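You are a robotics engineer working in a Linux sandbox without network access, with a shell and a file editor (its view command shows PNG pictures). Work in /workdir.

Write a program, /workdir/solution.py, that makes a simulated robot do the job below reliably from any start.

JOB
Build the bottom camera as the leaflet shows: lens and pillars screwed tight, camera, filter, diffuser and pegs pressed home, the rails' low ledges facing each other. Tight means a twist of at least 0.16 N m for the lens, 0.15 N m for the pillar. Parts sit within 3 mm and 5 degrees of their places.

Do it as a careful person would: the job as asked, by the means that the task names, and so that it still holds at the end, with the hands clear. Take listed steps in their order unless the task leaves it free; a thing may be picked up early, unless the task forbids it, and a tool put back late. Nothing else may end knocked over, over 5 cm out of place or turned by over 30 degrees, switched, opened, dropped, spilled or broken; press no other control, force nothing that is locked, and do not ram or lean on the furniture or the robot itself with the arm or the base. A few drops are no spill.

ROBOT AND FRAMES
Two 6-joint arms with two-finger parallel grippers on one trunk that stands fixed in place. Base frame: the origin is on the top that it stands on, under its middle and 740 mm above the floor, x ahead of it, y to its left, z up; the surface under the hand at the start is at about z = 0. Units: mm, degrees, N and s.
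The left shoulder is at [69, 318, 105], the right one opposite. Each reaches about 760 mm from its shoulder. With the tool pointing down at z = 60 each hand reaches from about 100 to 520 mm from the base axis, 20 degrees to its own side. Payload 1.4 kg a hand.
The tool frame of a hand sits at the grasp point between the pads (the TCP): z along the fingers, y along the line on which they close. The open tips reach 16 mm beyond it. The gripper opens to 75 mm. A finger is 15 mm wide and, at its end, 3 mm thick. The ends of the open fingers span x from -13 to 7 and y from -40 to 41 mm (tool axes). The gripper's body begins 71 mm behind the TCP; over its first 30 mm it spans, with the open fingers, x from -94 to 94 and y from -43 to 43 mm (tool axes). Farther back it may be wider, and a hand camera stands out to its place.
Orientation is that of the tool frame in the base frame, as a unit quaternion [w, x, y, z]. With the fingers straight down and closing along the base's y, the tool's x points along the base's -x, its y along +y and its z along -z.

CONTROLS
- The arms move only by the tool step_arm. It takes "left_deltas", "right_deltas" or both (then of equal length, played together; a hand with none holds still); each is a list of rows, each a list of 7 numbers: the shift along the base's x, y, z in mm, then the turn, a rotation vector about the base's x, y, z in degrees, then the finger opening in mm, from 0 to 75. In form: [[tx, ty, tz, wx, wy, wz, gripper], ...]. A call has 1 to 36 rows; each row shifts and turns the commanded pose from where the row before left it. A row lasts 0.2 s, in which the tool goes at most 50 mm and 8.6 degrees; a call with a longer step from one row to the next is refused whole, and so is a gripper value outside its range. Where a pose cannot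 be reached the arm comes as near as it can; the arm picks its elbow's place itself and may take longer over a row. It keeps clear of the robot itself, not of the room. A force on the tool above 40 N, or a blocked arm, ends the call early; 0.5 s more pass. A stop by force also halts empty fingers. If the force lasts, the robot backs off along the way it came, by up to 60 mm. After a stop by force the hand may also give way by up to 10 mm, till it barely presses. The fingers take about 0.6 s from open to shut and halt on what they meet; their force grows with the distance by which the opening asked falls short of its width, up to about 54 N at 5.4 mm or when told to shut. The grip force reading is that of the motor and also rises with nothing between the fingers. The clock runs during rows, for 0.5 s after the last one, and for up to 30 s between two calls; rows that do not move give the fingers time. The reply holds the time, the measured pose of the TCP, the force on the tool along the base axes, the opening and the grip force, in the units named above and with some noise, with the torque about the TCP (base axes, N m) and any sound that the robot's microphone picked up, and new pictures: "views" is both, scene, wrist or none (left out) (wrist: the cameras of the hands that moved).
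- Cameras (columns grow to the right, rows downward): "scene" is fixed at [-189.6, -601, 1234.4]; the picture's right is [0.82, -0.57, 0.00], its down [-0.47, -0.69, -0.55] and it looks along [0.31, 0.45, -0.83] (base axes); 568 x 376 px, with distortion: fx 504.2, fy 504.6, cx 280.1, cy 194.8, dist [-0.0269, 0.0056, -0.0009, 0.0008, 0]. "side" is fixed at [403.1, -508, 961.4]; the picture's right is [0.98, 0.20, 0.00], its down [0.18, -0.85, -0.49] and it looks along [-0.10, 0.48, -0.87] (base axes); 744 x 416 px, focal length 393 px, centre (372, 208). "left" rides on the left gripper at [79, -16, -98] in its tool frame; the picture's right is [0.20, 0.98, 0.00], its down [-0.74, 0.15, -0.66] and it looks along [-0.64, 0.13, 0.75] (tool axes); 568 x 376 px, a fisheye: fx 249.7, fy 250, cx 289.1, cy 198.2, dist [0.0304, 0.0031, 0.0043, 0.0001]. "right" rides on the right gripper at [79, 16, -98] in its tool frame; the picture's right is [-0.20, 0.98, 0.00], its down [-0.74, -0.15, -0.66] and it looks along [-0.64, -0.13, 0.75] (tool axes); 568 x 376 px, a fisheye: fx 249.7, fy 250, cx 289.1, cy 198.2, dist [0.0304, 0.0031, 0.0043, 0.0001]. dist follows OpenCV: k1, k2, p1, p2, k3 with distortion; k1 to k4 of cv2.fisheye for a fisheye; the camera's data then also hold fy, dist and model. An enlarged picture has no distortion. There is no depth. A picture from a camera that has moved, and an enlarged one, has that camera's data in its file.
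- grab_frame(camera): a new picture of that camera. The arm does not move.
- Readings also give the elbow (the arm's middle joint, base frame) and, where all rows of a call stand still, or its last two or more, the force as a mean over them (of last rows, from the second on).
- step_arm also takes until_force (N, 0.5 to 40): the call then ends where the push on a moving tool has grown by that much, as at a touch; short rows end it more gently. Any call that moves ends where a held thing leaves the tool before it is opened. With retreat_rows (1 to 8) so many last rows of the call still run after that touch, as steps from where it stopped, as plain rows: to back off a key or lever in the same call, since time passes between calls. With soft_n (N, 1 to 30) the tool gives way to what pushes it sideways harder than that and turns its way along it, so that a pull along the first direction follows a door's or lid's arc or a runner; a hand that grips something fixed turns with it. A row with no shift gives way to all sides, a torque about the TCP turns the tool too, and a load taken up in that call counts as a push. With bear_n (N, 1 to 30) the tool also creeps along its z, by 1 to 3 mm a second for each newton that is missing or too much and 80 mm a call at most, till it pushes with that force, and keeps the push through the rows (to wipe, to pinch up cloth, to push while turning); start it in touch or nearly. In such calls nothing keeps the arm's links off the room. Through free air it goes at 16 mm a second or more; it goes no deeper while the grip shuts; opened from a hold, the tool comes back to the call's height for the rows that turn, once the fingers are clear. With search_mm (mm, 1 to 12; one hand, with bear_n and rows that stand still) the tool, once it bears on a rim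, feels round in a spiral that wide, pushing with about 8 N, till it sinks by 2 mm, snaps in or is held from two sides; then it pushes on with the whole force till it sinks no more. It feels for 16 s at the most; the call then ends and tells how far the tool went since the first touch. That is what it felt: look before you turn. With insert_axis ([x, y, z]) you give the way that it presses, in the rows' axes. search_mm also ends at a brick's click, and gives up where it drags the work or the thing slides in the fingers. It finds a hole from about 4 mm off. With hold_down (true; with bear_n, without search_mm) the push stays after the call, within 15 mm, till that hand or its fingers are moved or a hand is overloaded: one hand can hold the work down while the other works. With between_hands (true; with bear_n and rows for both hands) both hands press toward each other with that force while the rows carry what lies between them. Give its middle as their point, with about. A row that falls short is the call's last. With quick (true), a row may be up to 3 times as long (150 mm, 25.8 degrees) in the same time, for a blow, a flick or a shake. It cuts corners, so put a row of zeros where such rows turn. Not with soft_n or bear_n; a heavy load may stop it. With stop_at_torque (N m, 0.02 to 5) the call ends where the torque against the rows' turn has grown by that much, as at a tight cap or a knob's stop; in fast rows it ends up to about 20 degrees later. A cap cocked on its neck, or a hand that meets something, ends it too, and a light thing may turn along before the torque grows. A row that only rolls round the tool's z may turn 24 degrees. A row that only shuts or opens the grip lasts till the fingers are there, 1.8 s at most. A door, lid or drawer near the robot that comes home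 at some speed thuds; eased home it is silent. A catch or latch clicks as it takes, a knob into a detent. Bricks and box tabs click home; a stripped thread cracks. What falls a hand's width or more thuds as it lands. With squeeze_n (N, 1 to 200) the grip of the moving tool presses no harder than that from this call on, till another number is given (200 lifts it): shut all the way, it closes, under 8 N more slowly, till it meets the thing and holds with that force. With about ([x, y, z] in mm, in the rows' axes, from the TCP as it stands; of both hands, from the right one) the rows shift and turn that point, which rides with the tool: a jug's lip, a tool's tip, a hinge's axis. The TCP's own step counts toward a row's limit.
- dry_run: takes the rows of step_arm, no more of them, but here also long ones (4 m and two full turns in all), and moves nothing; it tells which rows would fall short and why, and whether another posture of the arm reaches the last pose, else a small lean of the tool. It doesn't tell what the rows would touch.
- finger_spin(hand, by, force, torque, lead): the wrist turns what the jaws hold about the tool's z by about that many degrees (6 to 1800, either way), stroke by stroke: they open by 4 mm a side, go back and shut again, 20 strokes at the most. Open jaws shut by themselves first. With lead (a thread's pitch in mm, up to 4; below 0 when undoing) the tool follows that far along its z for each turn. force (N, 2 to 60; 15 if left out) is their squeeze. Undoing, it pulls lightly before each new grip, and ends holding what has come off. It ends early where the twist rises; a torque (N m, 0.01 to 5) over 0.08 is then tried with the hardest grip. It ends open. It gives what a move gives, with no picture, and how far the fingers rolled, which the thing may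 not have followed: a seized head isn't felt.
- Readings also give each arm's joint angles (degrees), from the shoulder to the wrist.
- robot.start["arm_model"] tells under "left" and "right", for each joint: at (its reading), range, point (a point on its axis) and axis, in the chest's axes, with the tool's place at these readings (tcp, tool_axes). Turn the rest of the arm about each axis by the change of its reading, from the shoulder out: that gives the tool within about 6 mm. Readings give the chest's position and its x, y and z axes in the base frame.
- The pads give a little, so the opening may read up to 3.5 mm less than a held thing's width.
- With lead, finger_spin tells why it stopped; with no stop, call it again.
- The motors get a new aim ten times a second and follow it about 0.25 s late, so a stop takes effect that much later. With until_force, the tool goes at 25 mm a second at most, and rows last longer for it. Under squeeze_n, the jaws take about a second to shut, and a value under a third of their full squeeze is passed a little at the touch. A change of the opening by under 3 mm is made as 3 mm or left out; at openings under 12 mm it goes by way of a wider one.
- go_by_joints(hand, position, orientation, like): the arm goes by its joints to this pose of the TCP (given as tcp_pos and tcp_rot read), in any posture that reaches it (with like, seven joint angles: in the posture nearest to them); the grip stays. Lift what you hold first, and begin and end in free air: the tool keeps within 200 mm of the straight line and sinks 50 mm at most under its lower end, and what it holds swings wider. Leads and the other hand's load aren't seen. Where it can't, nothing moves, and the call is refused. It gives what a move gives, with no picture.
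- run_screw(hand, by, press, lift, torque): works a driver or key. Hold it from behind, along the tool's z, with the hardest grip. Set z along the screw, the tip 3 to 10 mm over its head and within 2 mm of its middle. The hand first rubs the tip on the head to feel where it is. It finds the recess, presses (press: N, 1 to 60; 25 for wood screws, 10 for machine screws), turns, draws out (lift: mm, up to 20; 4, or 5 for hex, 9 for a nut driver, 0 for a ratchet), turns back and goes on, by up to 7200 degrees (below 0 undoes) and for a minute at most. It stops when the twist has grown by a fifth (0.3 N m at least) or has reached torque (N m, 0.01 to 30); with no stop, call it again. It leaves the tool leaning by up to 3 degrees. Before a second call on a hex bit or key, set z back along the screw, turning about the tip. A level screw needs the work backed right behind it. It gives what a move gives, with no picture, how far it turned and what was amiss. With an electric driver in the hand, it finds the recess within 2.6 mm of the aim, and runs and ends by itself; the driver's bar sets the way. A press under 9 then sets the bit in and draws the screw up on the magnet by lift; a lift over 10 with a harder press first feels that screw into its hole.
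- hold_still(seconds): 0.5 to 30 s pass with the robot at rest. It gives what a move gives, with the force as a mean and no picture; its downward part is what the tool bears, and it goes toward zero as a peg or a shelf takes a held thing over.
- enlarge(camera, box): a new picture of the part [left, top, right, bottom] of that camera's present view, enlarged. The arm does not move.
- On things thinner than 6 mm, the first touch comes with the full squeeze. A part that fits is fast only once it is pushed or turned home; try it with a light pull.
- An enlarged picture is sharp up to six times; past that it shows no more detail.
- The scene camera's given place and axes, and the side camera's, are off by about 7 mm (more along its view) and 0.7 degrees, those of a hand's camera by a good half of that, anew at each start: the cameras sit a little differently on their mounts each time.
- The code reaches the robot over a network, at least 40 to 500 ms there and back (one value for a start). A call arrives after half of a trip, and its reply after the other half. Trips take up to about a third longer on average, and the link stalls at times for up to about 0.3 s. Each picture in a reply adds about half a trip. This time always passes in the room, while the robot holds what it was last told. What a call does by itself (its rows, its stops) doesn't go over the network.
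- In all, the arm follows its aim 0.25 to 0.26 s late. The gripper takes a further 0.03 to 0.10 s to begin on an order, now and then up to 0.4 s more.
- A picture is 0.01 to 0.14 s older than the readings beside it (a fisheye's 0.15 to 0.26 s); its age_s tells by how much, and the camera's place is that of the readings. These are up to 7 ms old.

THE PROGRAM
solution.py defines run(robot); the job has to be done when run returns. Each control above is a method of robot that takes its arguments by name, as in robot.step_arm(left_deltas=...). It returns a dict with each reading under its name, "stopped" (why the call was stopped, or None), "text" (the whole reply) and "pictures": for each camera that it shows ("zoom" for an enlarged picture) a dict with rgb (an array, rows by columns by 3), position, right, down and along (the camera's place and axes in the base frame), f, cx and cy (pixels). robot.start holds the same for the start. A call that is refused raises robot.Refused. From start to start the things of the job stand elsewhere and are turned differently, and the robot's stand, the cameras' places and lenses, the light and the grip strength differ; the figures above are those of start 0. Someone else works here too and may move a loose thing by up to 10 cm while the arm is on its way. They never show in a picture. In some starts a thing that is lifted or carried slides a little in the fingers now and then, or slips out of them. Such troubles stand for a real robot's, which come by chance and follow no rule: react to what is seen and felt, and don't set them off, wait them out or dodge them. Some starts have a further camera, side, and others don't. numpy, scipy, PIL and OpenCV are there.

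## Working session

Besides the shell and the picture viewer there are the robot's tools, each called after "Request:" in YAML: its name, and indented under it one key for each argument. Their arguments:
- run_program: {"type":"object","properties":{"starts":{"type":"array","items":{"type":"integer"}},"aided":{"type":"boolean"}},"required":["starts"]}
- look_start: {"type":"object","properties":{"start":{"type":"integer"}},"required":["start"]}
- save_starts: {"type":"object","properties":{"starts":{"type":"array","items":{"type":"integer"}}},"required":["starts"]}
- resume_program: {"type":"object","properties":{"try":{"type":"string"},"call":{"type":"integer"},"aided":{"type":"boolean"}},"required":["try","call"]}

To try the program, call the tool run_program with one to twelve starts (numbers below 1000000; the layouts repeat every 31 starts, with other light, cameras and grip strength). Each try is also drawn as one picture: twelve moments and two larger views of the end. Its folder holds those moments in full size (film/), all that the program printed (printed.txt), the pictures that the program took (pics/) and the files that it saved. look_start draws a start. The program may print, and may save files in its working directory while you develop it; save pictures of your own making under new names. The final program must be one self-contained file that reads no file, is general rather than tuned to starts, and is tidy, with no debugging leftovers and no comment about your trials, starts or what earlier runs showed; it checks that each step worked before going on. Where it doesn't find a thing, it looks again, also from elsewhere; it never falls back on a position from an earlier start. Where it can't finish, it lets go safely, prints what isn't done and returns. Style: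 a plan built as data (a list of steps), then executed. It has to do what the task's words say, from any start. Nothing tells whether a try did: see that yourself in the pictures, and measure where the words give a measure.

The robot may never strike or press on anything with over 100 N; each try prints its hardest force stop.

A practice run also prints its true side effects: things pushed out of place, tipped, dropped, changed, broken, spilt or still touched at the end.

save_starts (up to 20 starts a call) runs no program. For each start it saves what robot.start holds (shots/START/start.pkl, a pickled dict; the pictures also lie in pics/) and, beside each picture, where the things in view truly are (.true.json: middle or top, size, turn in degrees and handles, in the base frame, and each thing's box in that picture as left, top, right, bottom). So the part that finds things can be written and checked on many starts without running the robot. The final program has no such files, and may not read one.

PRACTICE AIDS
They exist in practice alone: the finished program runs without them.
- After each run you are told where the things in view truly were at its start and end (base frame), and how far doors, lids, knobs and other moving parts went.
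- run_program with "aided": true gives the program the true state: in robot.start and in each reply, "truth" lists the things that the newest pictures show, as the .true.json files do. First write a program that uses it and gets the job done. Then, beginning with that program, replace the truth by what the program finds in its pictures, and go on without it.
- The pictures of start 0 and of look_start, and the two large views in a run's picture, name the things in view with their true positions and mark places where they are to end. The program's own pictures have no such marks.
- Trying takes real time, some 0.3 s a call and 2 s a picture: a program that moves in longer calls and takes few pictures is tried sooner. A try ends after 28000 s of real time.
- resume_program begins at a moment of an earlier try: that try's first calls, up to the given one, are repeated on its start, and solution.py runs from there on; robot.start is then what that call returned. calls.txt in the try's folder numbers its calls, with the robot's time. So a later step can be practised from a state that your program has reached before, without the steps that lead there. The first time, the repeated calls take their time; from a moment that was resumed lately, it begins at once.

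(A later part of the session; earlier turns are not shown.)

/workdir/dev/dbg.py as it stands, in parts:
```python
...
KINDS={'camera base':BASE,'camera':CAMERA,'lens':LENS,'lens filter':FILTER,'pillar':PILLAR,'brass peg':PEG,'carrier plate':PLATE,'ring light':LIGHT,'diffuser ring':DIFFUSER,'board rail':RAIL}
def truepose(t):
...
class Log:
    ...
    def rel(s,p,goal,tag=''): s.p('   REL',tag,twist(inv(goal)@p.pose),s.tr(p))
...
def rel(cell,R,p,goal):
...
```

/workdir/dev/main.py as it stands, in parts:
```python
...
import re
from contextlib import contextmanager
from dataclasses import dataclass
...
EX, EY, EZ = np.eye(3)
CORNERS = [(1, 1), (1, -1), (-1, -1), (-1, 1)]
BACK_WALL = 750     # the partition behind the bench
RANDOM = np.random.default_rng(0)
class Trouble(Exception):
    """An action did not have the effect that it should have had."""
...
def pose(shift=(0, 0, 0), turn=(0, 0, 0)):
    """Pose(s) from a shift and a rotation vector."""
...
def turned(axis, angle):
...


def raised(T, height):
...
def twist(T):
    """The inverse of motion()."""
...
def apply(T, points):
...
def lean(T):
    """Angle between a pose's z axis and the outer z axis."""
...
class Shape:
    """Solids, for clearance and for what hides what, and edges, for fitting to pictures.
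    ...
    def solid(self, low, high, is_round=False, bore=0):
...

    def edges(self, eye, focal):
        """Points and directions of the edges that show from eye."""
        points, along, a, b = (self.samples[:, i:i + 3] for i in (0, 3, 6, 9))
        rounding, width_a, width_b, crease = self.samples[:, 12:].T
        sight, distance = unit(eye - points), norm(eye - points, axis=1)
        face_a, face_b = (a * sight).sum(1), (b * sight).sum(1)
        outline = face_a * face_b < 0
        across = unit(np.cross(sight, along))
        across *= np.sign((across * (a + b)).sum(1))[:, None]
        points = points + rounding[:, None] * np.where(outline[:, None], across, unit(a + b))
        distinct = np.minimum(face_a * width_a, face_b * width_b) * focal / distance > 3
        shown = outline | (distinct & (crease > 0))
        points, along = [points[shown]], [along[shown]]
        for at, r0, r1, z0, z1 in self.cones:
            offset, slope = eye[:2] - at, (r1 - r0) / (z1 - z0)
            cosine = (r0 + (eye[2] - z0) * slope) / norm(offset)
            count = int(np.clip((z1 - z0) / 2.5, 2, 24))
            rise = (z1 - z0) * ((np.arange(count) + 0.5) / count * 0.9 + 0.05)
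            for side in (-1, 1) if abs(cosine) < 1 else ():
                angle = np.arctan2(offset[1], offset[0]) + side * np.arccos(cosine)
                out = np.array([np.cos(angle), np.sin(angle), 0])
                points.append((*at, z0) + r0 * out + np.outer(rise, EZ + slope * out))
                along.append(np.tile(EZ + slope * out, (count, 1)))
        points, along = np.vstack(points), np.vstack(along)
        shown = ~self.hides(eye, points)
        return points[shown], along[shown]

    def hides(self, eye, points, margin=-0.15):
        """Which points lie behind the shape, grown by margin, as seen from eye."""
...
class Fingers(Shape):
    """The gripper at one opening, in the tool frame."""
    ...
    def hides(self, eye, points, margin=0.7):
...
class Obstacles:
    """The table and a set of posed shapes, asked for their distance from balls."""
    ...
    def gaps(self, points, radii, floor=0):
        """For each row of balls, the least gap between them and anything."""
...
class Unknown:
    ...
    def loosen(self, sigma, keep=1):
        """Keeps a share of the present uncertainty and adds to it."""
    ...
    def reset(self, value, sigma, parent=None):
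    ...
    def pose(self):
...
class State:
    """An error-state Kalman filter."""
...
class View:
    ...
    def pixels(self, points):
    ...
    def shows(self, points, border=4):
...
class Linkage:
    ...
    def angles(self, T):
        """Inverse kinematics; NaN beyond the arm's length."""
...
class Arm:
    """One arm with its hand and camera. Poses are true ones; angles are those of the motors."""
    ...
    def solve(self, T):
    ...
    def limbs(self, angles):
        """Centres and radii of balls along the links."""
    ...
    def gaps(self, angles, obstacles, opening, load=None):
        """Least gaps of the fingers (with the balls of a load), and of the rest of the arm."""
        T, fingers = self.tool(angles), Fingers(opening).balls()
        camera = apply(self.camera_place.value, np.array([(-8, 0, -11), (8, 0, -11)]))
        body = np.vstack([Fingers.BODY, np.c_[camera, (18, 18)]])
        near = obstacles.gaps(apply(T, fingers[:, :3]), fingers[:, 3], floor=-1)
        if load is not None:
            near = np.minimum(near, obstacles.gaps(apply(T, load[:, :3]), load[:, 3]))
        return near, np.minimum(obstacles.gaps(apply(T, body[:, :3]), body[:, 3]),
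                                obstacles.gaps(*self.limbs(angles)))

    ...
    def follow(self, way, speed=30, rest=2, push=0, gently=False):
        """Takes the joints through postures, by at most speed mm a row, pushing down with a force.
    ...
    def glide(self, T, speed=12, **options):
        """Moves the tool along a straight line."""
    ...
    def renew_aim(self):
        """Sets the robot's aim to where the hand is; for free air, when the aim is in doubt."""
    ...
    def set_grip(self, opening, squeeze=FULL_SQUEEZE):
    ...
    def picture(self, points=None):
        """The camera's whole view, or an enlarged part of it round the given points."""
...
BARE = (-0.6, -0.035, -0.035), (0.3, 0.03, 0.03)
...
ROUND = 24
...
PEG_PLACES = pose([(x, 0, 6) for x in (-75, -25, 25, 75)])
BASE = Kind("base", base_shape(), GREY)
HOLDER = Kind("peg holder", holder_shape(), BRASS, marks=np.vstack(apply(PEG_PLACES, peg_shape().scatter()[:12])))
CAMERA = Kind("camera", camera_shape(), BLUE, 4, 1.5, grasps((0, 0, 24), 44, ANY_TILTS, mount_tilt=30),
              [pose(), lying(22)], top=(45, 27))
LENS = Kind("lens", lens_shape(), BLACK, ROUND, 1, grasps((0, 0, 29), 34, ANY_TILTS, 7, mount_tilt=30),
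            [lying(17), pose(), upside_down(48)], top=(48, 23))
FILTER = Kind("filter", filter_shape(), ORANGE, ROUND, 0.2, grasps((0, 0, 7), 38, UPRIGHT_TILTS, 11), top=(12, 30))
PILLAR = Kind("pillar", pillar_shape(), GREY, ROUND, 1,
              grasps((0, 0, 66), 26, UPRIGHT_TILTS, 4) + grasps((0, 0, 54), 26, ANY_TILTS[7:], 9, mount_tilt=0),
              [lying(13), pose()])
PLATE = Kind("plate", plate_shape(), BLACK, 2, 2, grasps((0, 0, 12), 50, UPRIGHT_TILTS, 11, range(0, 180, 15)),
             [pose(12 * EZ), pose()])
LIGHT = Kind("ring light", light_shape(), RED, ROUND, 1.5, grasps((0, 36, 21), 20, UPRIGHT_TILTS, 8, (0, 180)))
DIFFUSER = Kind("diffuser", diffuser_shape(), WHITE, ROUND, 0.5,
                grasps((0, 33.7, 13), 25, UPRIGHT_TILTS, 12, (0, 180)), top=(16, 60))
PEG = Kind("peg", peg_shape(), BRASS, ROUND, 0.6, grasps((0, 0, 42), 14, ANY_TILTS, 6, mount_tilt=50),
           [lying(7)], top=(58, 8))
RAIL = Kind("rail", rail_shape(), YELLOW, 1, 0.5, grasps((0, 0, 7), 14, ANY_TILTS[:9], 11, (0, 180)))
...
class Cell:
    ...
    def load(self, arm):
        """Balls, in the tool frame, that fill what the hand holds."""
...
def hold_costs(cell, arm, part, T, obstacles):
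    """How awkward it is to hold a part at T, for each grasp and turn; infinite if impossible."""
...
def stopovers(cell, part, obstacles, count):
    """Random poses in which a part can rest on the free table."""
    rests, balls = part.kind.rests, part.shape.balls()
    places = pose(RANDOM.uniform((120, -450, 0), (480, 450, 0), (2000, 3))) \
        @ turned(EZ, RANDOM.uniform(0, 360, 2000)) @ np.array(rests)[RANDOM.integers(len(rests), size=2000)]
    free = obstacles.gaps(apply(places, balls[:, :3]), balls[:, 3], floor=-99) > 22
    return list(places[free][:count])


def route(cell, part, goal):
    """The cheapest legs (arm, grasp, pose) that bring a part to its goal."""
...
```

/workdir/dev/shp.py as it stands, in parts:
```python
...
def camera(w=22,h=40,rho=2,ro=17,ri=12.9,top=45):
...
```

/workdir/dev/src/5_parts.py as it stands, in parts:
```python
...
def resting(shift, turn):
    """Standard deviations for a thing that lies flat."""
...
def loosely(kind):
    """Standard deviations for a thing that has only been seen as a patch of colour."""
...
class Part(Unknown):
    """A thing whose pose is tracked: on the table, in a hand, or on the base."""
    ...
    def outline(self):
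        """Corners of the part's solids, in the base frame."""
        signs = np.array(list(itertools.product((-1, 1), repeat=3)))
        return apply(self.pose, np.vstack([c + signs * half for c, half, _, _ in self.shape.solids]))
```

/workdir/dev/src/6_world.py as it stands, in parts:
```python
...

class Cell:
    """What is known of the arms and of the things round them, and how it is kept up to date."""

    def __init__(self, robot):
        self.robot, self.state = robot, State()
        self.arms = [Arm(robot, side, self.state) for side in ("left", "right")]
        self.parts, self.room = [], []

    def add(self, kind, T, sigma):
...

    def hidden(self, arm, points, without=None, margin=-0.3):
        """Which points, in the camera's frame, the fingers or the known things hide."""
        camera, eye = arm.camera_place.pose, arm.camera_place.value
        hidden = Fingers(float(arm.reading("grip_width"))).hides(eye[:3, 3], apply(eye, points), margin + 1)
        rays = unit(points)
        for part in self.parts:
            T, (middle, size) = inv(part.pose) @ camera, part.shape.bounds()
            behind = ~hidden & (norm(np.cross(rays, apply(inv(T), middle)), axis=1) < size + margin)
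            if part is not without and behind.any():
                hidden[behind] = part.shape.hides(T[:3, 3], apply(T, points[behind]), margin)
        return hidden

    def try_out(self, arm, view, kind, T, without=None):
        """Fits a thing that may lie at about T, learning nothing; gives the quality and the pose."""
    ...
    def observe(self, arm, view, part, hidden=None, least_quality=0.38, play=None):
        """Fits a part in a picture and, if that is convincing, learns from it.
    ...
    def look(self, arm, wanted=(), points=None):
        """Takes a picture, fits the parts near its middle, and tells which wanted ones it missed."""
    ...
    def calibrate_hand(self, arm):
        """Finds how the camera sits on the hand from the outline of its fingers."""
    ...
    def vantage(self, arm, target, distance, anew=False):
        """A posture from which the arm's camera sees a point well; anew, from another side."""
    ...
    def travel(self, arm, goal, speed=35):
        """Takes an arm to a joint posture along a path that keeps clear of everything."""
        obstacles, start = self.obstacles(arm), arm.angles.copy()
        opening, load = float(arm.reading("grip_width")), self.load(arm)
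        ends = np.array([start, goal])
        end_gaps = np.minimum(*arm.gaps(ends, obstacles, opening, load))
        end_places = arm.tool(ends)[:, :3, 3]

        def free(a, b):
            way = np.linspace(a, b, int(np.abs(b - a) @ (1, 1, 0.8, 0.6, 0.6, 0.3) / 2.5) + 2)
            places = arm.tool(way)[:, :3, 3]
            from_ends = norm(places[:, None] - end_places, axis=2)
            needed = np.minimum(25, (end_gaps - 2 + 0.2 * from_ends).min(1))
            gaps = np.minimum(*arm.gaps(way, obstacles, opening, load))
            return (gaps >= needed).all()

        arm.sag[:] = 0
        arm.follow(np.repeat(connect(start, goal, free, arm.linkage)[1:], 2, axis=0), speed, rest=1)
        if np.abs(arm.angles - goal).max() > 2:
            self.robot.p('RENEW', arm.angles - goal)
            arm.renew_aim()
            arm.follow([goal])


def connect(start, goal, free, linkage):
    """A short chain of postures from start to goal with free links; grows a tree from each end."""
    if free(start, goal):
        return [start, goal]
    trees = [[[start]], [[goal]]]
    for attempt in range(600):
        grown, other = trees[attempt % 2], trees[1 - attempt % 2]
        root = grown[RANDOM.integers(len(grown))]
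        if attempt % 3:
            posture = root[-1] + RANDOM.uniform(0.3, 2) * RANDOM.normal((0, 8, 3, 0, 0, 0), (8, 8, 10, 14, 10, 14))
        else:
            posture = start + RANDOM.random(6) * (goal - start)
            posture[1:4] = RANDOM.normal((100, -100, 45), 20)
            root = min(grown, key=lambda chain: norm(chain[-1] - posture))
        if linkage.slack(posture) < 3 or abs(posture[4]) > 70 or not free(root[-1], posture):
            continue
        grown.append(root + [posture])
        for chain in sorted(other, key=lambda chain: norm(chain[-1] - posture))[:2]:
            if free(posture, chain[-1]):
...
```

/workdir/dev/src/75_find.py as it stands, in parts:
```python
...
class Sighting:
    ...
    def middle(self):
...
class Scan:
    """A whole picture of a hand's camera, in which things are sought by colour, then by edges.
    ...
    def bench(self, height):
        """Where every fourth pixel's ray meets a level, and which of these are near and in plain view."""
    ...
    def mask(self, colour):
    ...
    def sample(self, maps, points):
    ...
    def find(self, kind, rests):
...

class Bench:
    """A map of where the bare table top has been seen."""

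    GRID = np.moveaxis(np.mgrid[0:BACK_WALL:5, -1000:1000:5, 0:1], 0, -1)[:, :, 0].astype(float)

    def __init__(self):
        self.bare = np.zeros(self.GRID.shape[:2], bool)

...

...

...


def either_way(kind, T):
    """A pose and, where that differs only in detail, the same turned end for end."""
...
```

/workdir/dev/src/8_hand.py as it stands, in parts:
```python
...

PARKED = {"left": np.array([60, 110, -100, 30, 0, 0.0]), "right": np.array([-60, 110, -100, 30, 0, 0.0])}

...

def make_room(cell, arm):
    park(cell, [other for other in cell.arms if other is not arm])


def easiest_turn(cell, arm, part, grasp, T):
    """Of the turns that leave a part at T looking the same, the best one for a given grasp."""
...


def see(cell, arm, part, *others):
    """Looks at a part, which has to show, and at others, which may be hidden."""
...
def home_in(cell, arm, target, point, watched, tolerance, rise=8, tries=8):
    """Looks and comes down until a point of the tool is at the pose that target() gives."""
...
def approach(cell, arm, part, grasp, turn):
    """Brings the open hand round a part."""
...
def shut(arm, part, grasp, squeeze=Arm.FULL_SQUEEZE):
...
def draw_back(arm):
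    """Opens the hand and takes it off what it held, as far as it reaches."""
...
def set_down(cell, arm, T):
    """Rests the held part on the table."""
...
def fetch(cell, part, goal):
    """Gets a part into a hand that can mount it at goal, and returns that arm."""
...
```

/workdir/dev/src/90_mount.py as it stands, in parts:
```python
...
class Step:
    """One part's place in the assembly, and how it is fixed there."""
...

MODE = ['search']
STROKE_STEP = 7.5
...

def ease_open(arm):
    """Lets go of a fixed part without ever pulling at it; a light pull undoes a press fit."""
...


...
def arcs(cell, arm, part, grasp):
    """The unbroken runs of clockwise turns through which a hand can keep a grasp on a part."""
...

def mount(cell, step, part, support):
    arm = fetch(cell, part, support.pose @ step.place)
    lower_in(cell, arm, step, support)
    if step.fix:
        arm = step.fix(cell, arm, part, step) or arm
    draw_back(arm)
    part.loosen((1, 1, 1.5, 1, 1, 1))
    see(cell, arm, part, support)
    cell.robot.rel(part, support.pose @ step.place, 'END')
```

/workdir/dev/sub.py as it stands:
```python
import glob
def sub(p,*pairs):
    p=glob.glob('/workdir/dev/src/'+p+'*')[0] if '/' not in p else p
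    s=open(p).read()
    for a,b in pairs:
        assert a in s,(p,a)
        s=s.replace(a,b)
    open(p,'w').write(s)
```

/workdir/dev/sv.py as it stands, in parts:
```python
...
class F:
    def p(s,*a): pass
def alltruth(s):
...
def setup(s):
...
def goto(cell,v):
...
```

View /workdir/pics/m2.png

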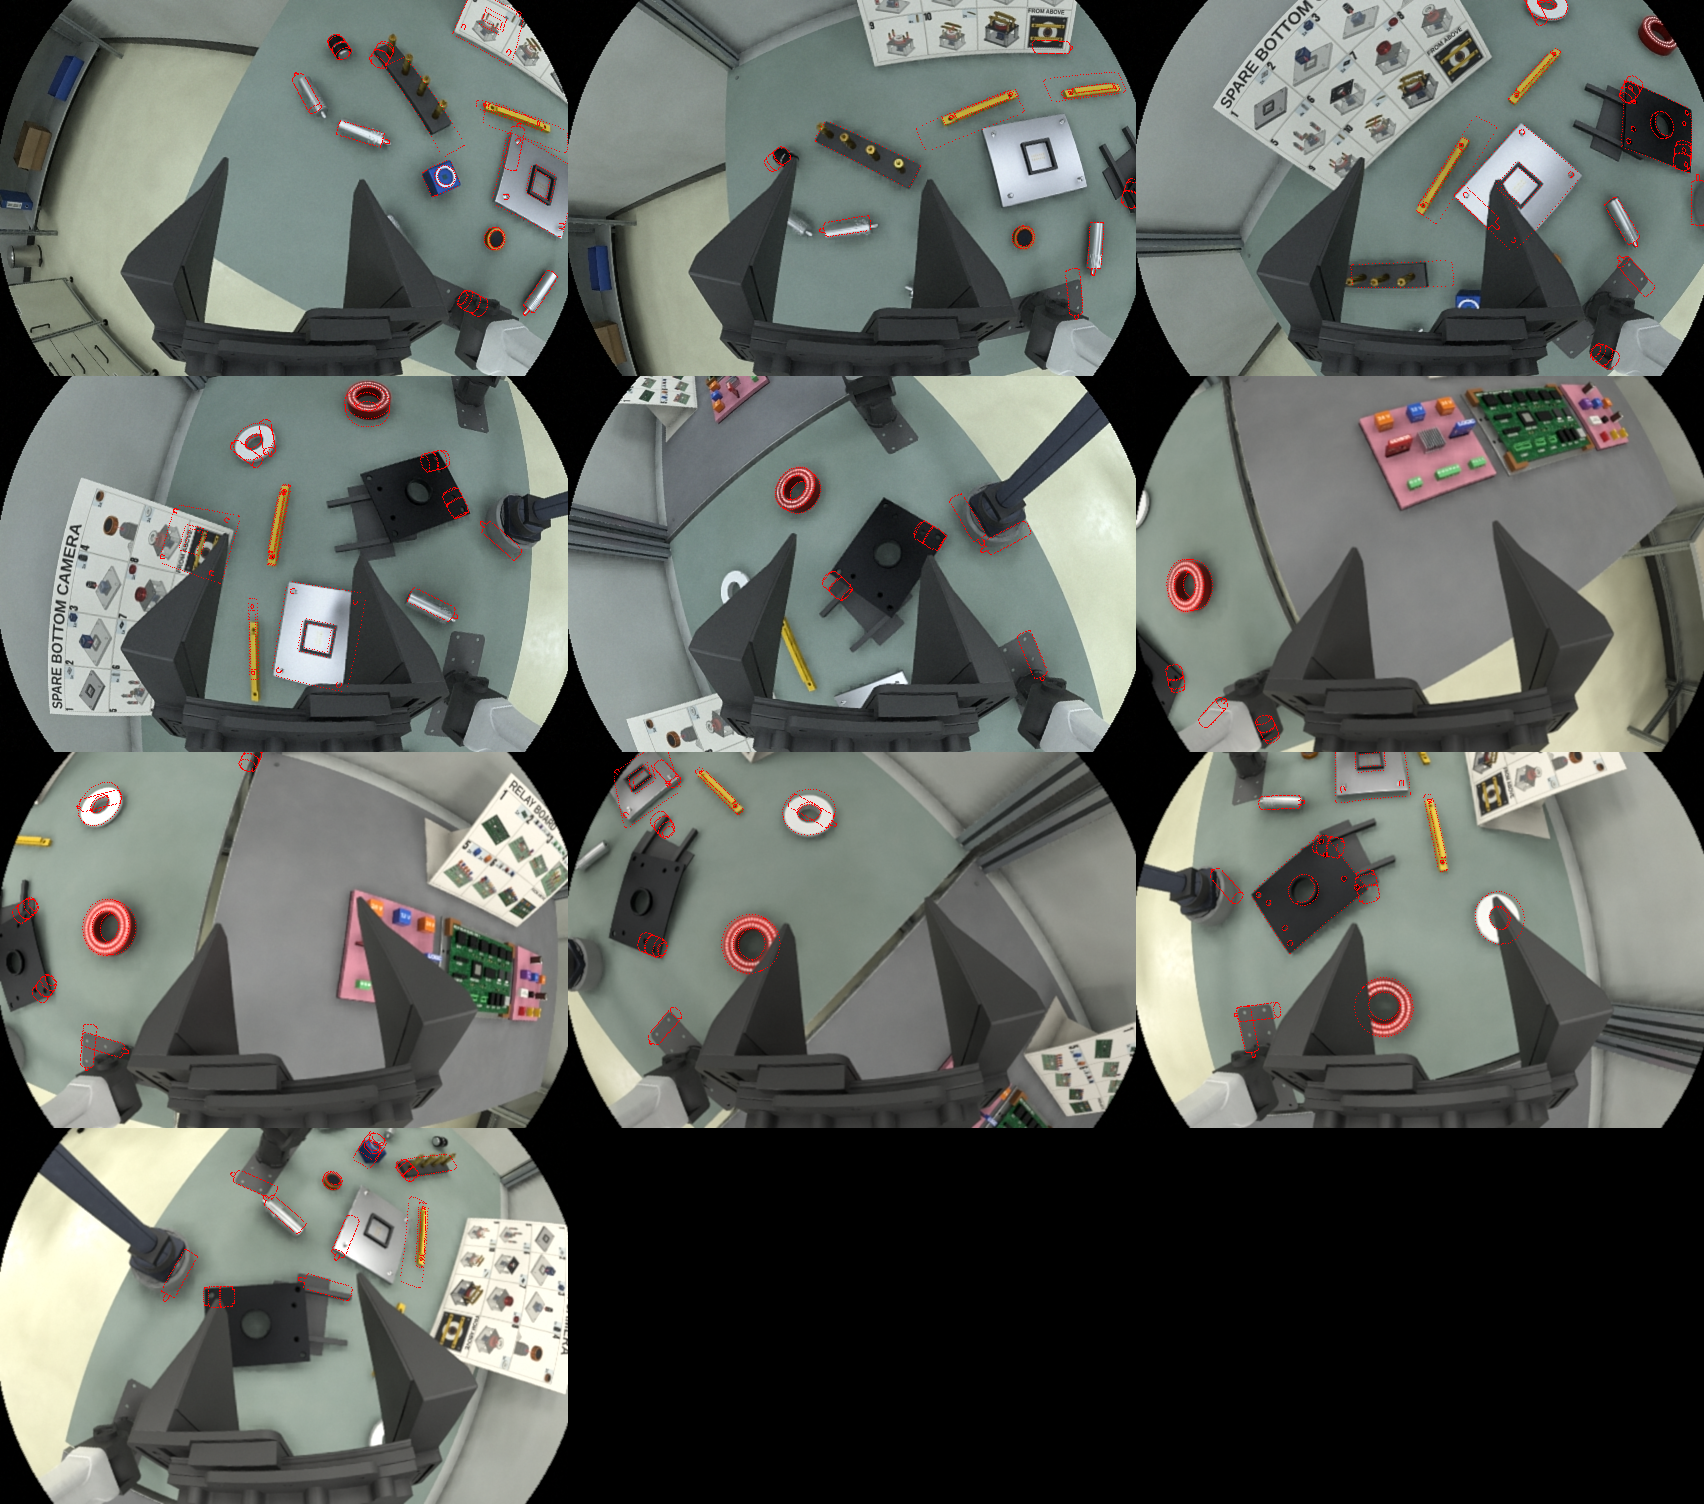

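```bash
cd /workdir/dev; cat > t1.py <<'E'
from sv import *
tiles=[]
for s in range(8):
    _,d,T=setup(s); cell=pickle.load(open(f'/tmp/cal{s}.pkl','rb')); p=[p for p in cell.parts if p.kind.name=='plate'][0]
    best=[]
    for v in d['views']:
        a,view=goto(cell,v); X=apply(inv(a.camera_place.pose),p.outline()); 
        if not view.shows(X).all(): continue
        h=Fingers(75).hides(a.camera_place.value[:3,3],apply(a.camera_place.value,X),10).mean()
        best.append((norm(X.mean(0))*(1+5*h),v))
    best.sort(key=lambda b:b[0])
    a,view=goto(cell,best[0][1])
    xs,ys=np.meshgrid(np.arange(200,-200,-1.),np.arange(200,-200,-1.),indexing='ij'); G=np.stack([xs,ys,0*xs],-1)+p.middle*(1,1,0)+(0,0,8)
    uv=view.pixels(apply(inv(a.camera_place.pose),G)).astype(np.float32)
    im=cv2.remap(view.rgb[:,:,::-1].copy(),uv,None,cv2.INTER_CUBIC); tiles.append((255*(im/255)**.6).astype(np.uint8))
cv2.imwrite('/workdir/pics/m.png',np.vstack([np.hstack(tiles[:4]),np.hstack(tiles[4:])]))
import lay
for s in range(16): print(s,[(t['centre'],t['yaw'],t['tilt']) for t in alltruth(s) if t['name'] in('carrier plate','camera base')])
E
python t1.py
```

```text
0 [([321.0, 129.0, 13.0], -90.0, 0), ([341.0, -121.0, 22.0], -67.0, 0)]
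1 [([191.0, 133.0, 13.0], -100.0, 0), ([159.0, -113.0, 20.0], 72.0, 8)]
2 [([323.0, 250.0, 13.0], -90.0, 0), ([186.0, -26.0, 19.0], -151.0, 7)]
3 [([214.0, 118.0, 13.0], -156.0, 0), ([387.0, -130.0, 21.0], 11.0, 8)]
4 [([364.0, -287.0, 13.0], 80.0, 0), ([359.0, -493.0, 22.0], -174.0, 0)]
5 [([329.0, -98.0, 13.0], 94.0, 0), ([377.0, -301.0, 19.0], -8.0, 8)]
6 [([371.0, -281.0, 13.0], 74.0, 0), ([210.0, -515.0, 21.0], 159.0, 7)]
7 [([336.0, 86.0, 13.0], -177.0, 0), ([291.0, -90.0, 22.0], -168.0, 0)]
8 [([299.0, -149.0, 13.0], -92.0, 0), ([247.0, -382.0, 22.0], 57.0, 0)]
9 [([239.0, -211.0, 13.0], 179.0, 0), ([227.0, -416.0, 22.0], -86.0, 0)]
10 [([323.0, -266.0, 13.0], -87.0, 0), ([169.0, -475.0, 16.0], -107.0, 8)]
11 [([400.0, -208.0, 13.0], -130.0, 0), ([409.0, -508.0, 15.0], 35.0, 6)]
12 [([190.0, -51.0, 13.0], 175.0, 0), ([391.0, -282.0, 22.0], 164.0, 0)]
13 [([258.0, -215.0, 13.0], -63.0, 0), ([132.0, -494.0, 17.0], 146.0, 5)]
14 [([371.0, -58.0, 13.0], -91.0, 0), ([422.0, -344.0, 21.0], -101.0, 3)]
15 [([334.0, 174.0, 13.0], -76.0, 0), ([410.0, -170.0, 15.0], -165.0, 5)]
```

View /workdir/pics/m.png

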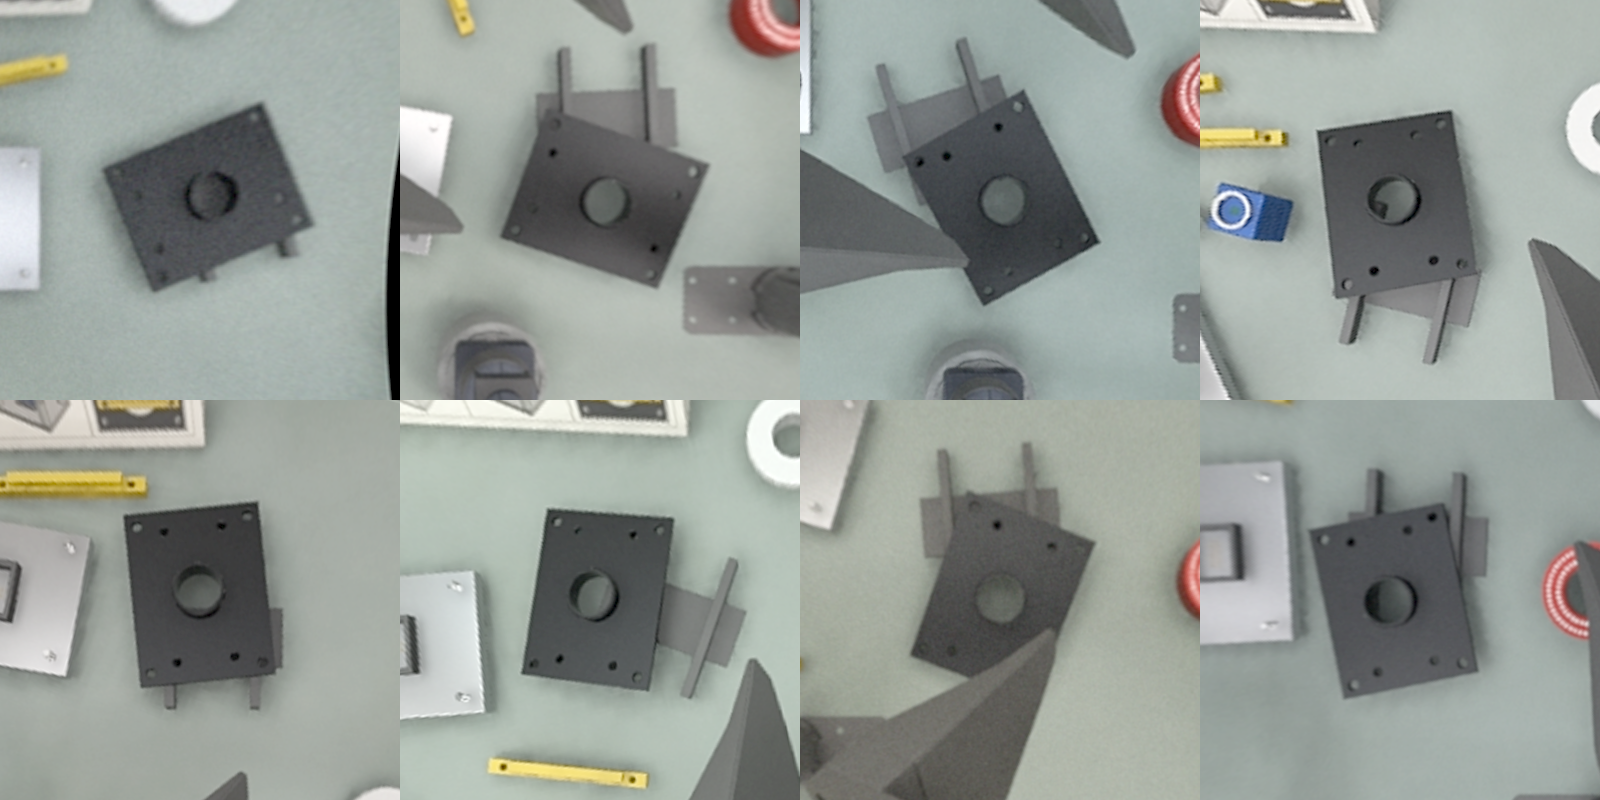

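```bash
cd /workdir/dev; cp -r src /tmp/src_bak1; cat > e1.py <<'E'
from sub import sub
import re
sub('4_arm',("""np.minimum(obstacles.gaps(apply(T, body[:, :3]), body[:, 3]),
""","""np.minimum(obstacles.gaps(apply(T, body[:, :3]), body[:, 3], floor=10),
"""))
s=open('src/6_world.py').read()
a=s.index('class Cell:'); b=s.index('    def hidden(')
s=s[:a]+'''PARKED = np.array([60, 110, -100, 30, 0, 0.0])
MIRROR = {"left": np.ones(6), "right": np.array([-1, 1, 1, 1, -1, -1])}


class Bench:
    """A map of where the bare table top has been seen."""

    GRID = np.moveaxis(np.mgrid[0:BACK_WALL:5, -1000:1000:5, 0:1], 0, -1)[:, :, 0].astype(float)

    def __init__(self):
        self.bare = np.zeros(self.GRID.shape[:2], bool)

    def note(self, scan):
        bare = scan.sample(scan.mask(BARE), self.GRID) > 0.7
        self.bare |= bare & (norm(self.GRID - scan.camera[:3, 3], axis=-1) < 750)

    def is_bare(self, points):
        cells = np.round((points[..., :2] - self.GRID[0, 0, :2]) / 5).astype(int)
        return self.bare[tuple(np.moveaxis(cells.clip(0, np.subtract(self.bare.shape, 1)), -1, 0))]

    def leaflet(self):
        """The pose of the leaflet's lower edge, from the gap that it leaves in the map."""
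        front = [(0, y, 0) for y in range(-200, 201, 16)]
        rim = np.array(front + [(x, y, 0) for x in range(8, 100, 10) for y in (-211, 211)])
        outward = np.array([-EX] * len(front) + [-EY, EY] * 10)
        best = RANDOM.uniform((450, -500, -20), (660, 500, 20), (20000, 3))
        for width in (8, 3, 0):
            poses = pose(best * (1, 1, 0), best * EZ)
            score = sum(np.sign(step) * self.is_bare(apply(poses, rim + step * outward)).sum(1)
                        for step in (-15, -5, 5, 15))
            best = best[score.argmax()] + width * RANDOM.normal(size=(1000, 3)) * (1, 1, 0.3)
        return poses[score.argmax()]


def leaflet_stand(foot, half_width):
    return foot @ turned(EY, 28.5), Shape().solid((-8, -half_width, -80), (150, half_width, 315))


class Cell:
    """What is known of the arms and of the things round them, and how it is kept up to date."""

    def __init__(self, robot):
        self.robot, self.state, self.bench = robot, State(), Bench()
        self.arms = [Arm(robot, side, self.state) for side in ("left", "right")]
        self.parts = []
        self.leaflet = leaflet_stand(pose(505 * EX), 1000)      # wherever it may be, until it is seen
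        self.wary = True        # whether things may lie about that are not known

    def add(self, kind, T, sigma, parent=None):
        self.parts.append(Part(self.state, kind, T, sigma, parent))
        return self.parts[-1]

    def things(self, without=()):
        """Poses and shapes of what stands on the bench, but for the parts named."""
        column = Shape().solid((-60, -60, 0), (60, 60, 150), True).solid((-40, -100, 0), (40, 100, 20))
        fixed = Shape().solid((-55, -55, 0), (55, 55, 130), True).solid((-200, -40, 130), (35, 40, 900))
        fixed.solid((BACK_WALL, -2000, 0), (2000, 2000, 2000))
        return [(pose(), fixed), self.leaflet] + [(arm.mount.value, column) for arm in self.arms] + [
            (part.pose, part.shape) for part in self.parts
            if part not in without and not isinstance(part.parent, Arm)]

    def obstacles(self, arm, without=(), alone=False):
        """Everything that an arm must keep clear of; alone, as if the other arm made room."""
        posed = self.things(without)
        if self.wary:
            posed.append((pose(), Shape().solid((-2000, -2000, -2000), (2000, 2000, 80))))
        for other in self.arms:
            if other is not arm and not alone:
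                hand = apply(other.pose, np.array([(0, 0, -20), (-44, 0, -75), (65, 0, -105), (-44, 0, -150)]))
                for centre in np.vstack([other.limbs(other.angles)[0], hand]):
                    posed.append((pose(centre), Shape().solid((-55,) * 3, (55,) * 3, True)))
        return Obstacles(posed)

'''+s[b:]
s=s.replace('''            arm.follow([goal])

''','''            arm.follow([goal])

    def park(self, arm):
        if np.abs(arm.angles - PARKED * MIRROR[arm.side]).max() > 5:
            self.travel(arm, PARKED * MIRROR[arm.side])

    def make_room(self, arm):
        self.park(self.arms[1 - self.arms.index(arm)])

    def visit(self, point, anew=False, distance=230):
        """Takes the nearer arm that can to a good view of a point, and returns it."""
        for arm in sorted(self.arms, key=lambda arm: norm(arm.linkage.foot - point)):
            self.make_room(arm)
            for farther in (1, 1.3, 1.6):
                posture = self.vantage(arm, point, farther * distance, anew)
                if posture is not None:
                    self.travel(arm, posture)
                    return arm
        raise Trouble("a place is out of sight")

''')
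open('src/6_world.py','w').write(s)
s=open('src/75_find.py').read()
a=s.index('class Bench:'); b=s.index('def either_way')
s=s[:a]+s[b:]
s=s.rstrip()+'''


def overviews(cell, side, sought=None):
    """Scans of the whole bench from high above it, with the wrists tipped to one side."""
    for arm in cell.arms:
        cell.make_room(arm)
        for heading in range(120, -31, -30):
            cell.travel(arm, MIRROR[arm.side] * (heading, 105, -82, 0, -42 * side, -90 * side))
            yield Scan(cell, arm, sought)


def likeliest(cell, sightings, sought=None):
    """One sighting for each place, the best supported first, but none inside a known thing."""
    def near(one):
        return [other for other in sightings if other.kind is one.kind and norm(other.middle - one.middle) < 20]

    sightings = sorted(sightings, key=lambda one: -one.merit - 0.1 * sum(other.merit for other in near(one)))
    while sightings:
        best = sightings[0]
        same, balls = near(best), best.kind.shape.balls()
        sightings = [other for other in sightings if other not in same]
        places = apply(best.pose, balls[:, :3])[None]
        if Obstacles(cell.things([sought])).gaps(places, balls[:, 3], floor=-99)[0] > -9:
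            yield best


def confirm(cell, sighting, part=None):
    """Looks at a sighting from close by; if it is real, the part (or a new one) is put there."""
    kind, poses = sighting.kind, either_way(sighting.kind, sighting.pose)
    qualities = np.zeros((0, len(poses)))
    for attempt in range(3):
        arm = cell.visit(sighting.middle, anew=attempt > 0)
        view = arm.picture(apply(sighting.pose, kind.shape.corners() * 1.2))
        found, poses = zip(*(cell.try_out(arm, view, kind, T, part) for T in poses))
        qualities = np.vstack([qualities, found])
        scores = np.sort(qualities.sum(0))
        cell.robot.p('   CONFIRM', kind.name, sighting.middle, round(sighting.merit, 2), np.array(found))
        if qualities.max() < 0.4 + 0.05 * attempt:
            return None
        if qualities.max() > 0.55 and (len(poses) == 1 or scores[1] - scores[0] > 0.08):
            break
    part = part or cell.add(kind, pose(), np.zeros(6))
    part.reset(poses[qualities.sum(0).argmax()], loosely(kind))
    cell.observe(arm, view, part)
    return part


def calibrate_on_base(cell):
    """Finds the base and, by looking at it from several sides, the errors of both arms."""
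    for side in (1, -1):
        sightings = []
        for scan in overviews(cell, side):
            sightings += scan.find(BASE, BASE.rests)
            if any(sighting.merit > 0.6 for sighting in sightings):
                break
        for sighting in likeliest(cell, sightings):
            base = cell.add(BASE, sighting.pose, resting(25, 10))
            arm = cell.visit(base.middle, distance=280)
            if cell.observe(arm, arm.picture(base.outline()), base, least_quality=0.5):
                break
            cell.parts.remove(base)
        if cell.parts:
            break
    else:
        raise Trouble("the base can't be found")
    for arm in sorted(cell.arms, key=lambda each: each is not arm):
        cell.make_room(arm)
        for distance in (300, 280, 230, 230, 230):
            posture = cell.vantage(arm, base.middle, distance, anew=True)
            if posture is not None:
                cell.travel(arm, posture)
                cell.look(arm, [base])


def survey(cell, stock):
    """Finds the base, the leaflet and as many things of each kind as stock tells."""
    for arm in cell.arms:
        arm.renew_aim()
        cell.calibrate_hand(arm)
        arm.follow([np.array([arm.angles[0], 105, -82, 0, 0, 0])])
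    calibrate_on_base(cell)
    missing = dict(stock)
    for side in (1, -1, 1):
        sightings = []
        for scan in overviews(cell, side):
            cell.bench.note(scan)
            sightings += [sighting for kind in missing for sighting in scan.find(kind, kind.rests[:1])]
        cell.leaflet = leaflet_stand(cell.bench.leaflet(), 225)
        for kind in missing:
            for sighting in itertools.islice(likeliest(cell, [s for s in sightings if s.kind is kind]), 8):
                part = confirm(cell, sighting)
                for place in PEG_PLACES if part and kind is HOLDER else ():
                    cell.add(PEG, place, (1, 1, 1, 1, 1, 0), part)
                missing[kind] -= part is not None
                if not missing[kind]:
                    break
        missing = {kind: count for kind, count in missing.items() if count}
        if not missing:
            cell.wary = False
            return
    raise Trouble("not found: " + ", ".join(kind.name for kind in missing))


def locate(cell, part):
    """Makes sure of where a part is, and seeks it if it is gone."""
    def found_in(scans):
        sightings = [sighting for scan in scans for sighting in scan.find(part.kind, part.kind.rests)]
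        return any(confirm(cell, sighting, part) for sighting in itertools.islice(likeliest(cell, sightings, part), 3))

    def seen_from(anew, distance):
        arm = cell.visit(part.middle, anew, distance)
        return not cell.look(arm, [part]) or found_in([Scan(cell, arm, part)])

    cell.wary = True
    found = seen_from(False, 230) or seen_from(True, 300) or seen_from(True, 300) \\
        or found_in(overviews(cell, 1, part)) or found_in(overviews(cell, -1, part))
    cell.wary = False
    if not found:
        raise Trouble(f"the {part.kind.name} can't be found")


'''
open('src/75_find.py','w').write(s)
sub('2_shape',('''    def edges(self, eye, focal):
        """Points''','''    def corners(self):
        signs = np.array(list(itertools.product((-1, 1), repeat=3)))
        return np.vstack([centre + signs * half for centre, half, _, _ in self.solids])

    def edges(self, eye, focal):
        """Points'''))
sub('5_parts',('''        """Corners of the part's solids, in the base frame."""
        signs = np.array(list(itertools.product((-1, 1), repeat=3)))
        return apply(self.pose, np.vstack([c + signs * half for c, half, _, _ in self.shape.solids]))
''','''        return apply(self.pose, self.shape.corners())
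'''))
s=open('src/8_hand.py').read()
a=s.index('PARKED ='); b=s.index('def easiest_turn')
s=s[:a]+s[b:]
s=s.replace('make_room(cell, arm)','cell.make_room(arm)')
open('src/8_hand.py','w').write(s)
sub('70_route',('''    rests, balls = part.kind.rests, part.shape.balls()
''','''    rests, balls = part.kind.rests[part.kind is PLATE:], part.shape.balls()
'''),('''    return list(places[free][:count])''','''    around = balls[RANDOM.integers(len(balls), size=100), :3] + RANDOM.uniform(-35, 35, (100, 3))
    free &= cell.bench.is_bare(apply(places, around)).mean(1) > 0.97
    return list(places[free][:count])'''))
s=open('src/90_mount.py').read()
a=s.index("MODE = ['search']"); b=s.index('def ease_open')
s=s[:a].rstrip()+'''

    def misfit(self, part, support):
        """How far a part is from its place: to the side, above it, and by the turn."""
        T = inv(support.pose @ self.place @ part.kind.turns) @ part.pose
        T = T[T[:, 0, 0].argmax()]
        return norm(T[:2, 3]), T[2, 3], lean(T) if part.kind.symmetry == ROUND else norm(twist(T)[3:])

    def is_seated(self, part, support):
        aside, above, angle = self.misfit(part, support)
        return aside < 4 and -3 < above < self.seat + 2.5 and angle < 4


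# Where a part is tried, in the tool's x and y, if it doesn't go into its seat.
ASIDES = 2.5 * np.array([(0, 0), (0, 0), (1, 0), (-1, 0), (0, 1), (0, -1), *CORNERS, (2, 0), (-2, 0)])
STROKE_STEP = 7.5
STROKE_TURNS = turned(EZ, -np.arange(0, 720, STROKE_STEP))
TIGHT = 0.32        # twist read at the wrist, the wrist's own friction included


def lower_in(cell, arm, step, support):
    """Lowers the held part into its seat; where it doesn't sink, tries a little to the side."""
    part = arm.held
    place = step.place @ easiest_turn(cell, arm, part, arm.grasp, support.pose @ step.place)

    def target(height, aside=(0, 0)):
        T = raised(support.pose @ place, height) @ inv(part.value)
        return pose(aside[0] * np.cross(EZ, T[:3, 1]) + aside[1] * T[:3, 1]) @ T

    cell.travel(arm, arm.solve(target(step.free + 18)))
    for aside in ASIDES:
        home_in(cell, arm, lambda: target(step.free + 6, aside), part.value[:3, 3], [part, support], 0.7)
        cell.robot.rel(part, support.pose @ place, 'hover')
        arm.glide(target(step.seat, aside), 3, rest=0)
        arm.glide(target(step.seat, aside), 3, push=part.kind.weight + 3)
        part.loosen((0.7, 0.2, 0.7, 0.5, 1, 0.5))
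        see(cell, arm, part, support)
        cell.robot.rel(part, support.pose @ place, 'down')
        if step.is_seated(part, support):
            arm.held = None
            part.reset(place @ pose(step.seat * EZ), (0.4, 0.4, 0.5, 0.4, 0.4, 0.5), support)
            return
        arm.glide(raised(arm.pose, 6), 4)
    raise Trouble(f"the {part.kind.name} doesn't go into its seat")


'''+s[b:]
a=s.index('def mount(')
s=s[:a]+'''def mount(cell, step, part, support):
    """Brings a part to its seat, or takes hold of it there, fixes it, and looks at the result."""
    if part.parent is support and step.is_seated(part, support):
        if not step.fix:
            return
        arm, grasp, _ = route(cell, part, part.pose)[-1]
        approach(cell, arm, part, grasp, easiest_turn(cell, arm, part, grasp, part.pose))
        shut(arm, part, grasp)
    else:
        arm = fetch(cell, part, support.pose @ step.place)
        lower_in(cell, arm, step, support)
    if step.fix:
        arm = step.fix(cell, arm, part, step) or arm
    draw_back(arm)
    part.loosen((1, 1, 1.5, 1, 1, 1))
    see(cell, arm, part, support)
    cell.robot.rel(part, support.pose @ step.place, 'END')
    aside, above, angle = step.misfit(part, support)
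    if np.hypot(aside, above) > 3 or angle > 4:
        raise Trouble(f"the {part.kind.name} doesn't sit in its place")


def recover(cell):
    """Brings the hands into free air after a trouble; a hand keeps what it still holds."""
    for arm in cell.arms:
        if arm.held and arm.set_grip(0) < arm.grasp.width - 6:
            part, arm.held = arm.held, None
            part.reset(pose(part.middle * (1, 1, 0)) @ part.kind.rests[-1], resting(1, 1))
        if arm.grasp and arm.pose[2, 3] < 200:
            if arm.held:
                arm.glide(raised(arm.pose, 15))
            else:
                ease_open(arm)
                draw_back(arm)
        arm.renew_aim()


def carry_out(cell, step, mounted):
    """Does one step with a part that is not yet mounted, and tries again after a trouble."""
    support = next(part for part in cell.parts if part.kind is step.on)
    part = min((part for part in cell.parts if part.kind is step.kind and part not in mounted),
               key=lambda part: norm(part.middle - support.middle))
    for attempt in range(ATTEMPTS):
        try:
            if attempt:
                recover(cell)
                if not isinstance(part.parent, Arm):
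                    locate(cell, part)
            mount(cell, step, part, support)
            return part
        except (Trouble, cell.robot.Refused) as trouble:
            print(f"{step.kind.name}: {trouble}")
            cell.robot.p('TROUBLE', trouble)
    raise Trouble(f"giving up on the {step.kind.name}")


def let_go(cell):
    """Sets down what a hand still holds, and takes both hands clear of the work."""
    for arm in cell.arms:
        places = stopovers(cell, arm.held, cell.obstacles(arm), 60) if arm.held else []
        for T in places:
            with suppress(Trouble):
                if arm.held:
                    set_down(cell, arm, T)
        cell.park(arm)


# ---------------------------------------------------------------- the job

ATTEMPTS = 8
STOCK = {PLATE: 1, HOLDER: 1, LIGHT: 1, DIFFUSER: 1, RAIL: 2, CAMERA: 1, FILTER: 1, LENS: 1, PILLAR: 4}
PLAN = [
    Step(CAMERA, BASE, pose((0, 0, 14)), 9.5, 1.2, press),
    Step(LENS, CAMERA, pose((0, 0, 41)), 4, 3.3, screw, 1440, (9, 22)),
    Step(FILTER, LENS, pose((0, 0, 40)), 8, 1.2, press),
    *(Step(PILLAR, BASE, pose((72 * a, 54 * b, 14)), 12, 5, screw, 1440, (32, 32)) for a, b in CORNERS),
    Step(PLATE, BASE, pose((0, 0, 94)), 13),
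    Step(LIGHT, PLATE, pose((0, 0, 6)), 10),
    Step(DIFFUSER, LIGHT, pose((0, 0, 20)), 8, 1.2, press),
    *(Step(PEG, PLATE, pose((64 * a, 28 * b, -2)), 8, 1.2, press) for a, b in CORNERS),
    *(Step(RAIL, PLATE, turned(EZ, side) @ pose((0, 28, 56)), 9) for side in (0, 180)),
]


def run(robot):
    cell, mounted = Cell(robot), []
    try:
        survey(cell, STOCK)
        for step in PLAN:
            mounted.append(carry_out(cell, step, mounted))
    except (Trouble, robot.Refused) as trouble:
        print(f"Stopped: {trouble}. Not mounted:", ", ".join(step.kind.name for step in PLAN[len(mounted):]))
        with suppress(Trouble, robot.Refused):
            recover(cell)
    with suppress(Trouble, robot.Refused):
        let_go(cell)
'''
open('src/90_mount.py','w').write(s)
sub('1_geo',('import contextmanager','import contextmanager, suppress'))
E
python e1.py && python build.py && python -c "import main"
cat > t2.py <<'E'
from sv import *
import time
class FR:
    Refused=KeyError
    def p(s,*a): pass
def world(s):
    d=pickle.load(open(f'/workdir/shots/{s}/start.pkl','rb')); R=FR(); R.start=d; cell=Cell(R); T=alltruth(s)
    for t in T:
        K=KINDS[t['name']]; P=truepose(t)
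        cell.add(K,P,resting(1,1))
    cell.leaflet=leaflet_stand(pose((530,cell.parts[0].middle[1],0)),1000); cell.wary=False; cell.bench.bare[:]=True
    return cell
if __name__=='__main__':
  for s in map(int,sys.argv[1:]):
    cell=world(s); done=[]; out=[]; t0=time.process_time()
    for step in PLAN:
        sup=part(cell,step.on.name); c=[p for p in cell.parts if p.kind is step.kind and p not in done]
        if not c:
            p=cell.add(step.kind,pose((300,-np.sign(sup.middle[1])*300,0))@step.kind.rests[0],resting(1,1))
        else: p=min(c,key=lambda p:norm(p.middle-sup.middle))
        done.append(p)
        try: legs=route(cell,p,sup.pose@step.place); o='%d:%.0f'%(len(legs),route.cost)
        except Trouble: 
            ob={a:cell.obstacles(a,[p],alone=True) for a in cell.arms}
            o='FAIL(%s%s)'%tuple('+-'[not any(np.isfinite(hold_costs(cell,a,p,T,ob[a])[[m or g.mounts for g in p.kind.grasps]]).any() for a in cell.arms)] for T,m in ((p.pose,1),(sup.pose@step.place,0)))
        p.reset(step.place,resting(1,1),sup)
        if step.thread: o+='a%d'%(7.5*max([len(a) for h in cell.arms for g in p.kind.grasps if g.mounts for a in arcs(cell,h,p,g)],default=0))
        out.append(step.kind.name[:3]+o)
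    print(s,round(time.process_time()-t0),*out,flush=True)
E
(python t2.py 0 1 2 3 4 5 6 7 > /tmp/a.txt 2>&1 &  python t2.py 8 9 10 11 12 13 14 15 > /tmp/b.txt 2>&1; wait); cat /tmp/a.txt /tmp/b.txt
```

```text
0 24 cam1:0 lenFAIL(-+)a255 fil1:3 pil2:9a232 pil2:9a240 pil2:11a247 pil2:9a240 pla1:2 rin1:6 difFAIL(-+) peg1:2 peg1:2 peg1:2 pegFAIL(-+) rai1:8 rai2:16
1 33 cam1:0 lenFAIL(-+)a262 filFAIL(-+) pil3:14a247 pil3:14a172 pil2:12a240 pil2:9a247 pla1:2 rin1:5 difFAIL(-+) peg1:2 peg1:2 peg1:4 pegFAIL(-+) rai2:13 rai1:10
2 23 cam1:0 lenFAIL(-+)a255 fil1:2 pil3:15a240 pil3:14a247 pil2:10a247 pil2:10a240 pla1:2 rin1:7 dif2:8 peg1:2 peg1:3 peg1:3 pegFAIL(-+) raiFAIL(--) raiFAIL(--)
3 36 cam1:2 lenFAIL(-+)a262 fil1:3 pil2:10a247 pil3:14a255 pil3:14a247 pilFAIL(-+)a247 pla1:2 rin1:5 dif1:3 peg1:2 peg1:3 peg1:3 pegFAIL(-+) rai1:7 raiFAIL(++)
4 19 cam1:0 lenFAIL(-+)a255 fil2:9 pil3:14a247 pil3:14a240 pil3:14a240 pil2:9a247 pla1:2 rin1:5 dif1:2 peg1:3 peg1:2 peg1:2 peg1:2 raiFAIL(--) raiFAIL(--)
5 31 cam1:0 lenFAIL(-+)a240 fil1:3 pil2:10a240 pil3:15a232 pil3:17a240 pilFAIL(-+)a240 pla1:2 rin1:5 dif1:3 peg1:2 peg1:3 peg1:5 pegFAIL(-+) rai2:16 rai1:8
6 43 cam1:4 lenFAIL(-+)a255 fil1:3 pil2:9a240 pil3:15a240 pil2:10a240 pilFAIL(-+)a247 pla1:2 rin1:5 difFAIL(-+) peg1:3 peg1:2 peg1:4 pegFAIL(-+) raiFAIL(--) raiFAIL(--)
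7 22 cam1:0 lenFAIL(-+)a240 fil1:3 pil2:10a240 pil3:14a240 pil2:9a240 pil2:11a210 pla1:2 rin1:6 dif1:3 peg1:3 peg1:2 peg1:2 pegFAIL(-+) raiFAIL(-+) rai1:7
8 32 cam1:5 lenFAIL(-+)a255 fil1:2 pil3:14a240 pilFAIL(-+)a255 pilFAIL(-+)a247 pil2:9a240 pla1:2 rin1:5 dif1:7 peg1:4 peg1:5 peg1:3 pegFAIL(-+) rai1:10 rai1:10
9 27 cam1:0 lenFAIL(-+)a277 fil1:4 pil2:11a135 pil2:11a255 pilFAIL(-+)a247 pil2:11a247 pla1:2 rin1:5 dif1:3 peg1:5 peg1:3 peg1:4 pegFAIL(-+) rai2:13 rai2:16
10 36 cam1:0 lenFAIL(-+)a255 fil2:9 pil3:14a240 pil2:10a247 pil2:11a247 pilFAIL(-+)a240 pla1:2 rin1:5 difFAIL(-+) peg1:2 peg1:3 peg1:4 pegFAIL(-+) raiFAIL(--) raiFAIL(--)
11 49 cam1:0 lenFAIL(-+)a240 fil1:3 pil3:14a240 pilFAIL(-+)a240 pil3:15a232 pil2:10a202 pla1:2 rinFAIL(-+) difFAIL(-+) peg1:3 peg1:2 peg1:2 pegFAIL(-+) raiFAIL(-+) rai2:12
12 35 cam1:0 lenFAIL(-+)a247 fil1:3 pil3:15a195 pil3:14a150 pil2:9a240 pilFAIL(-+)a240 pla1:2 rin1:5 dif1:3 peg1:3 peg1:2 peg1:3 pegFAIL(-+) raiFAIL(--) raiFAIL(+-)
13 40 cam1:5 lenFAIL(-+)a255 fil1:3 pil3:14a240 pil3:14a255 pil2:11a255 pilFAIL(-+)a240 pla1:2 rinFAIL(-+) dif1:2 peg1:2 peg1:4 peg1:3 pegFAIL(-+) raiFAIL(-+) raiFAIL(+-)
14 24 cam1:2 lenFAIL(-+)a240 fil1:4 pil3:14a240 pil2:9a240 pil2:10a240 pil3:15a165 pla1:2 rin1:5 dif1:2 peg1:4 peg1:5 peg1:2 pegFAIL(-+) raiFAIL(-+) rai2:13
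15 26 cam1:0 lenFAIL(-+)a247 fil1:3 pil3:14a240 pil2:10a240 pil2:9a247 pil2:10a240 pla2:7 rin1:10 dif2:7 peg1:2 peg1:2 peg1:2 pegFAIL(-+) rai2:14 rai2:17
```

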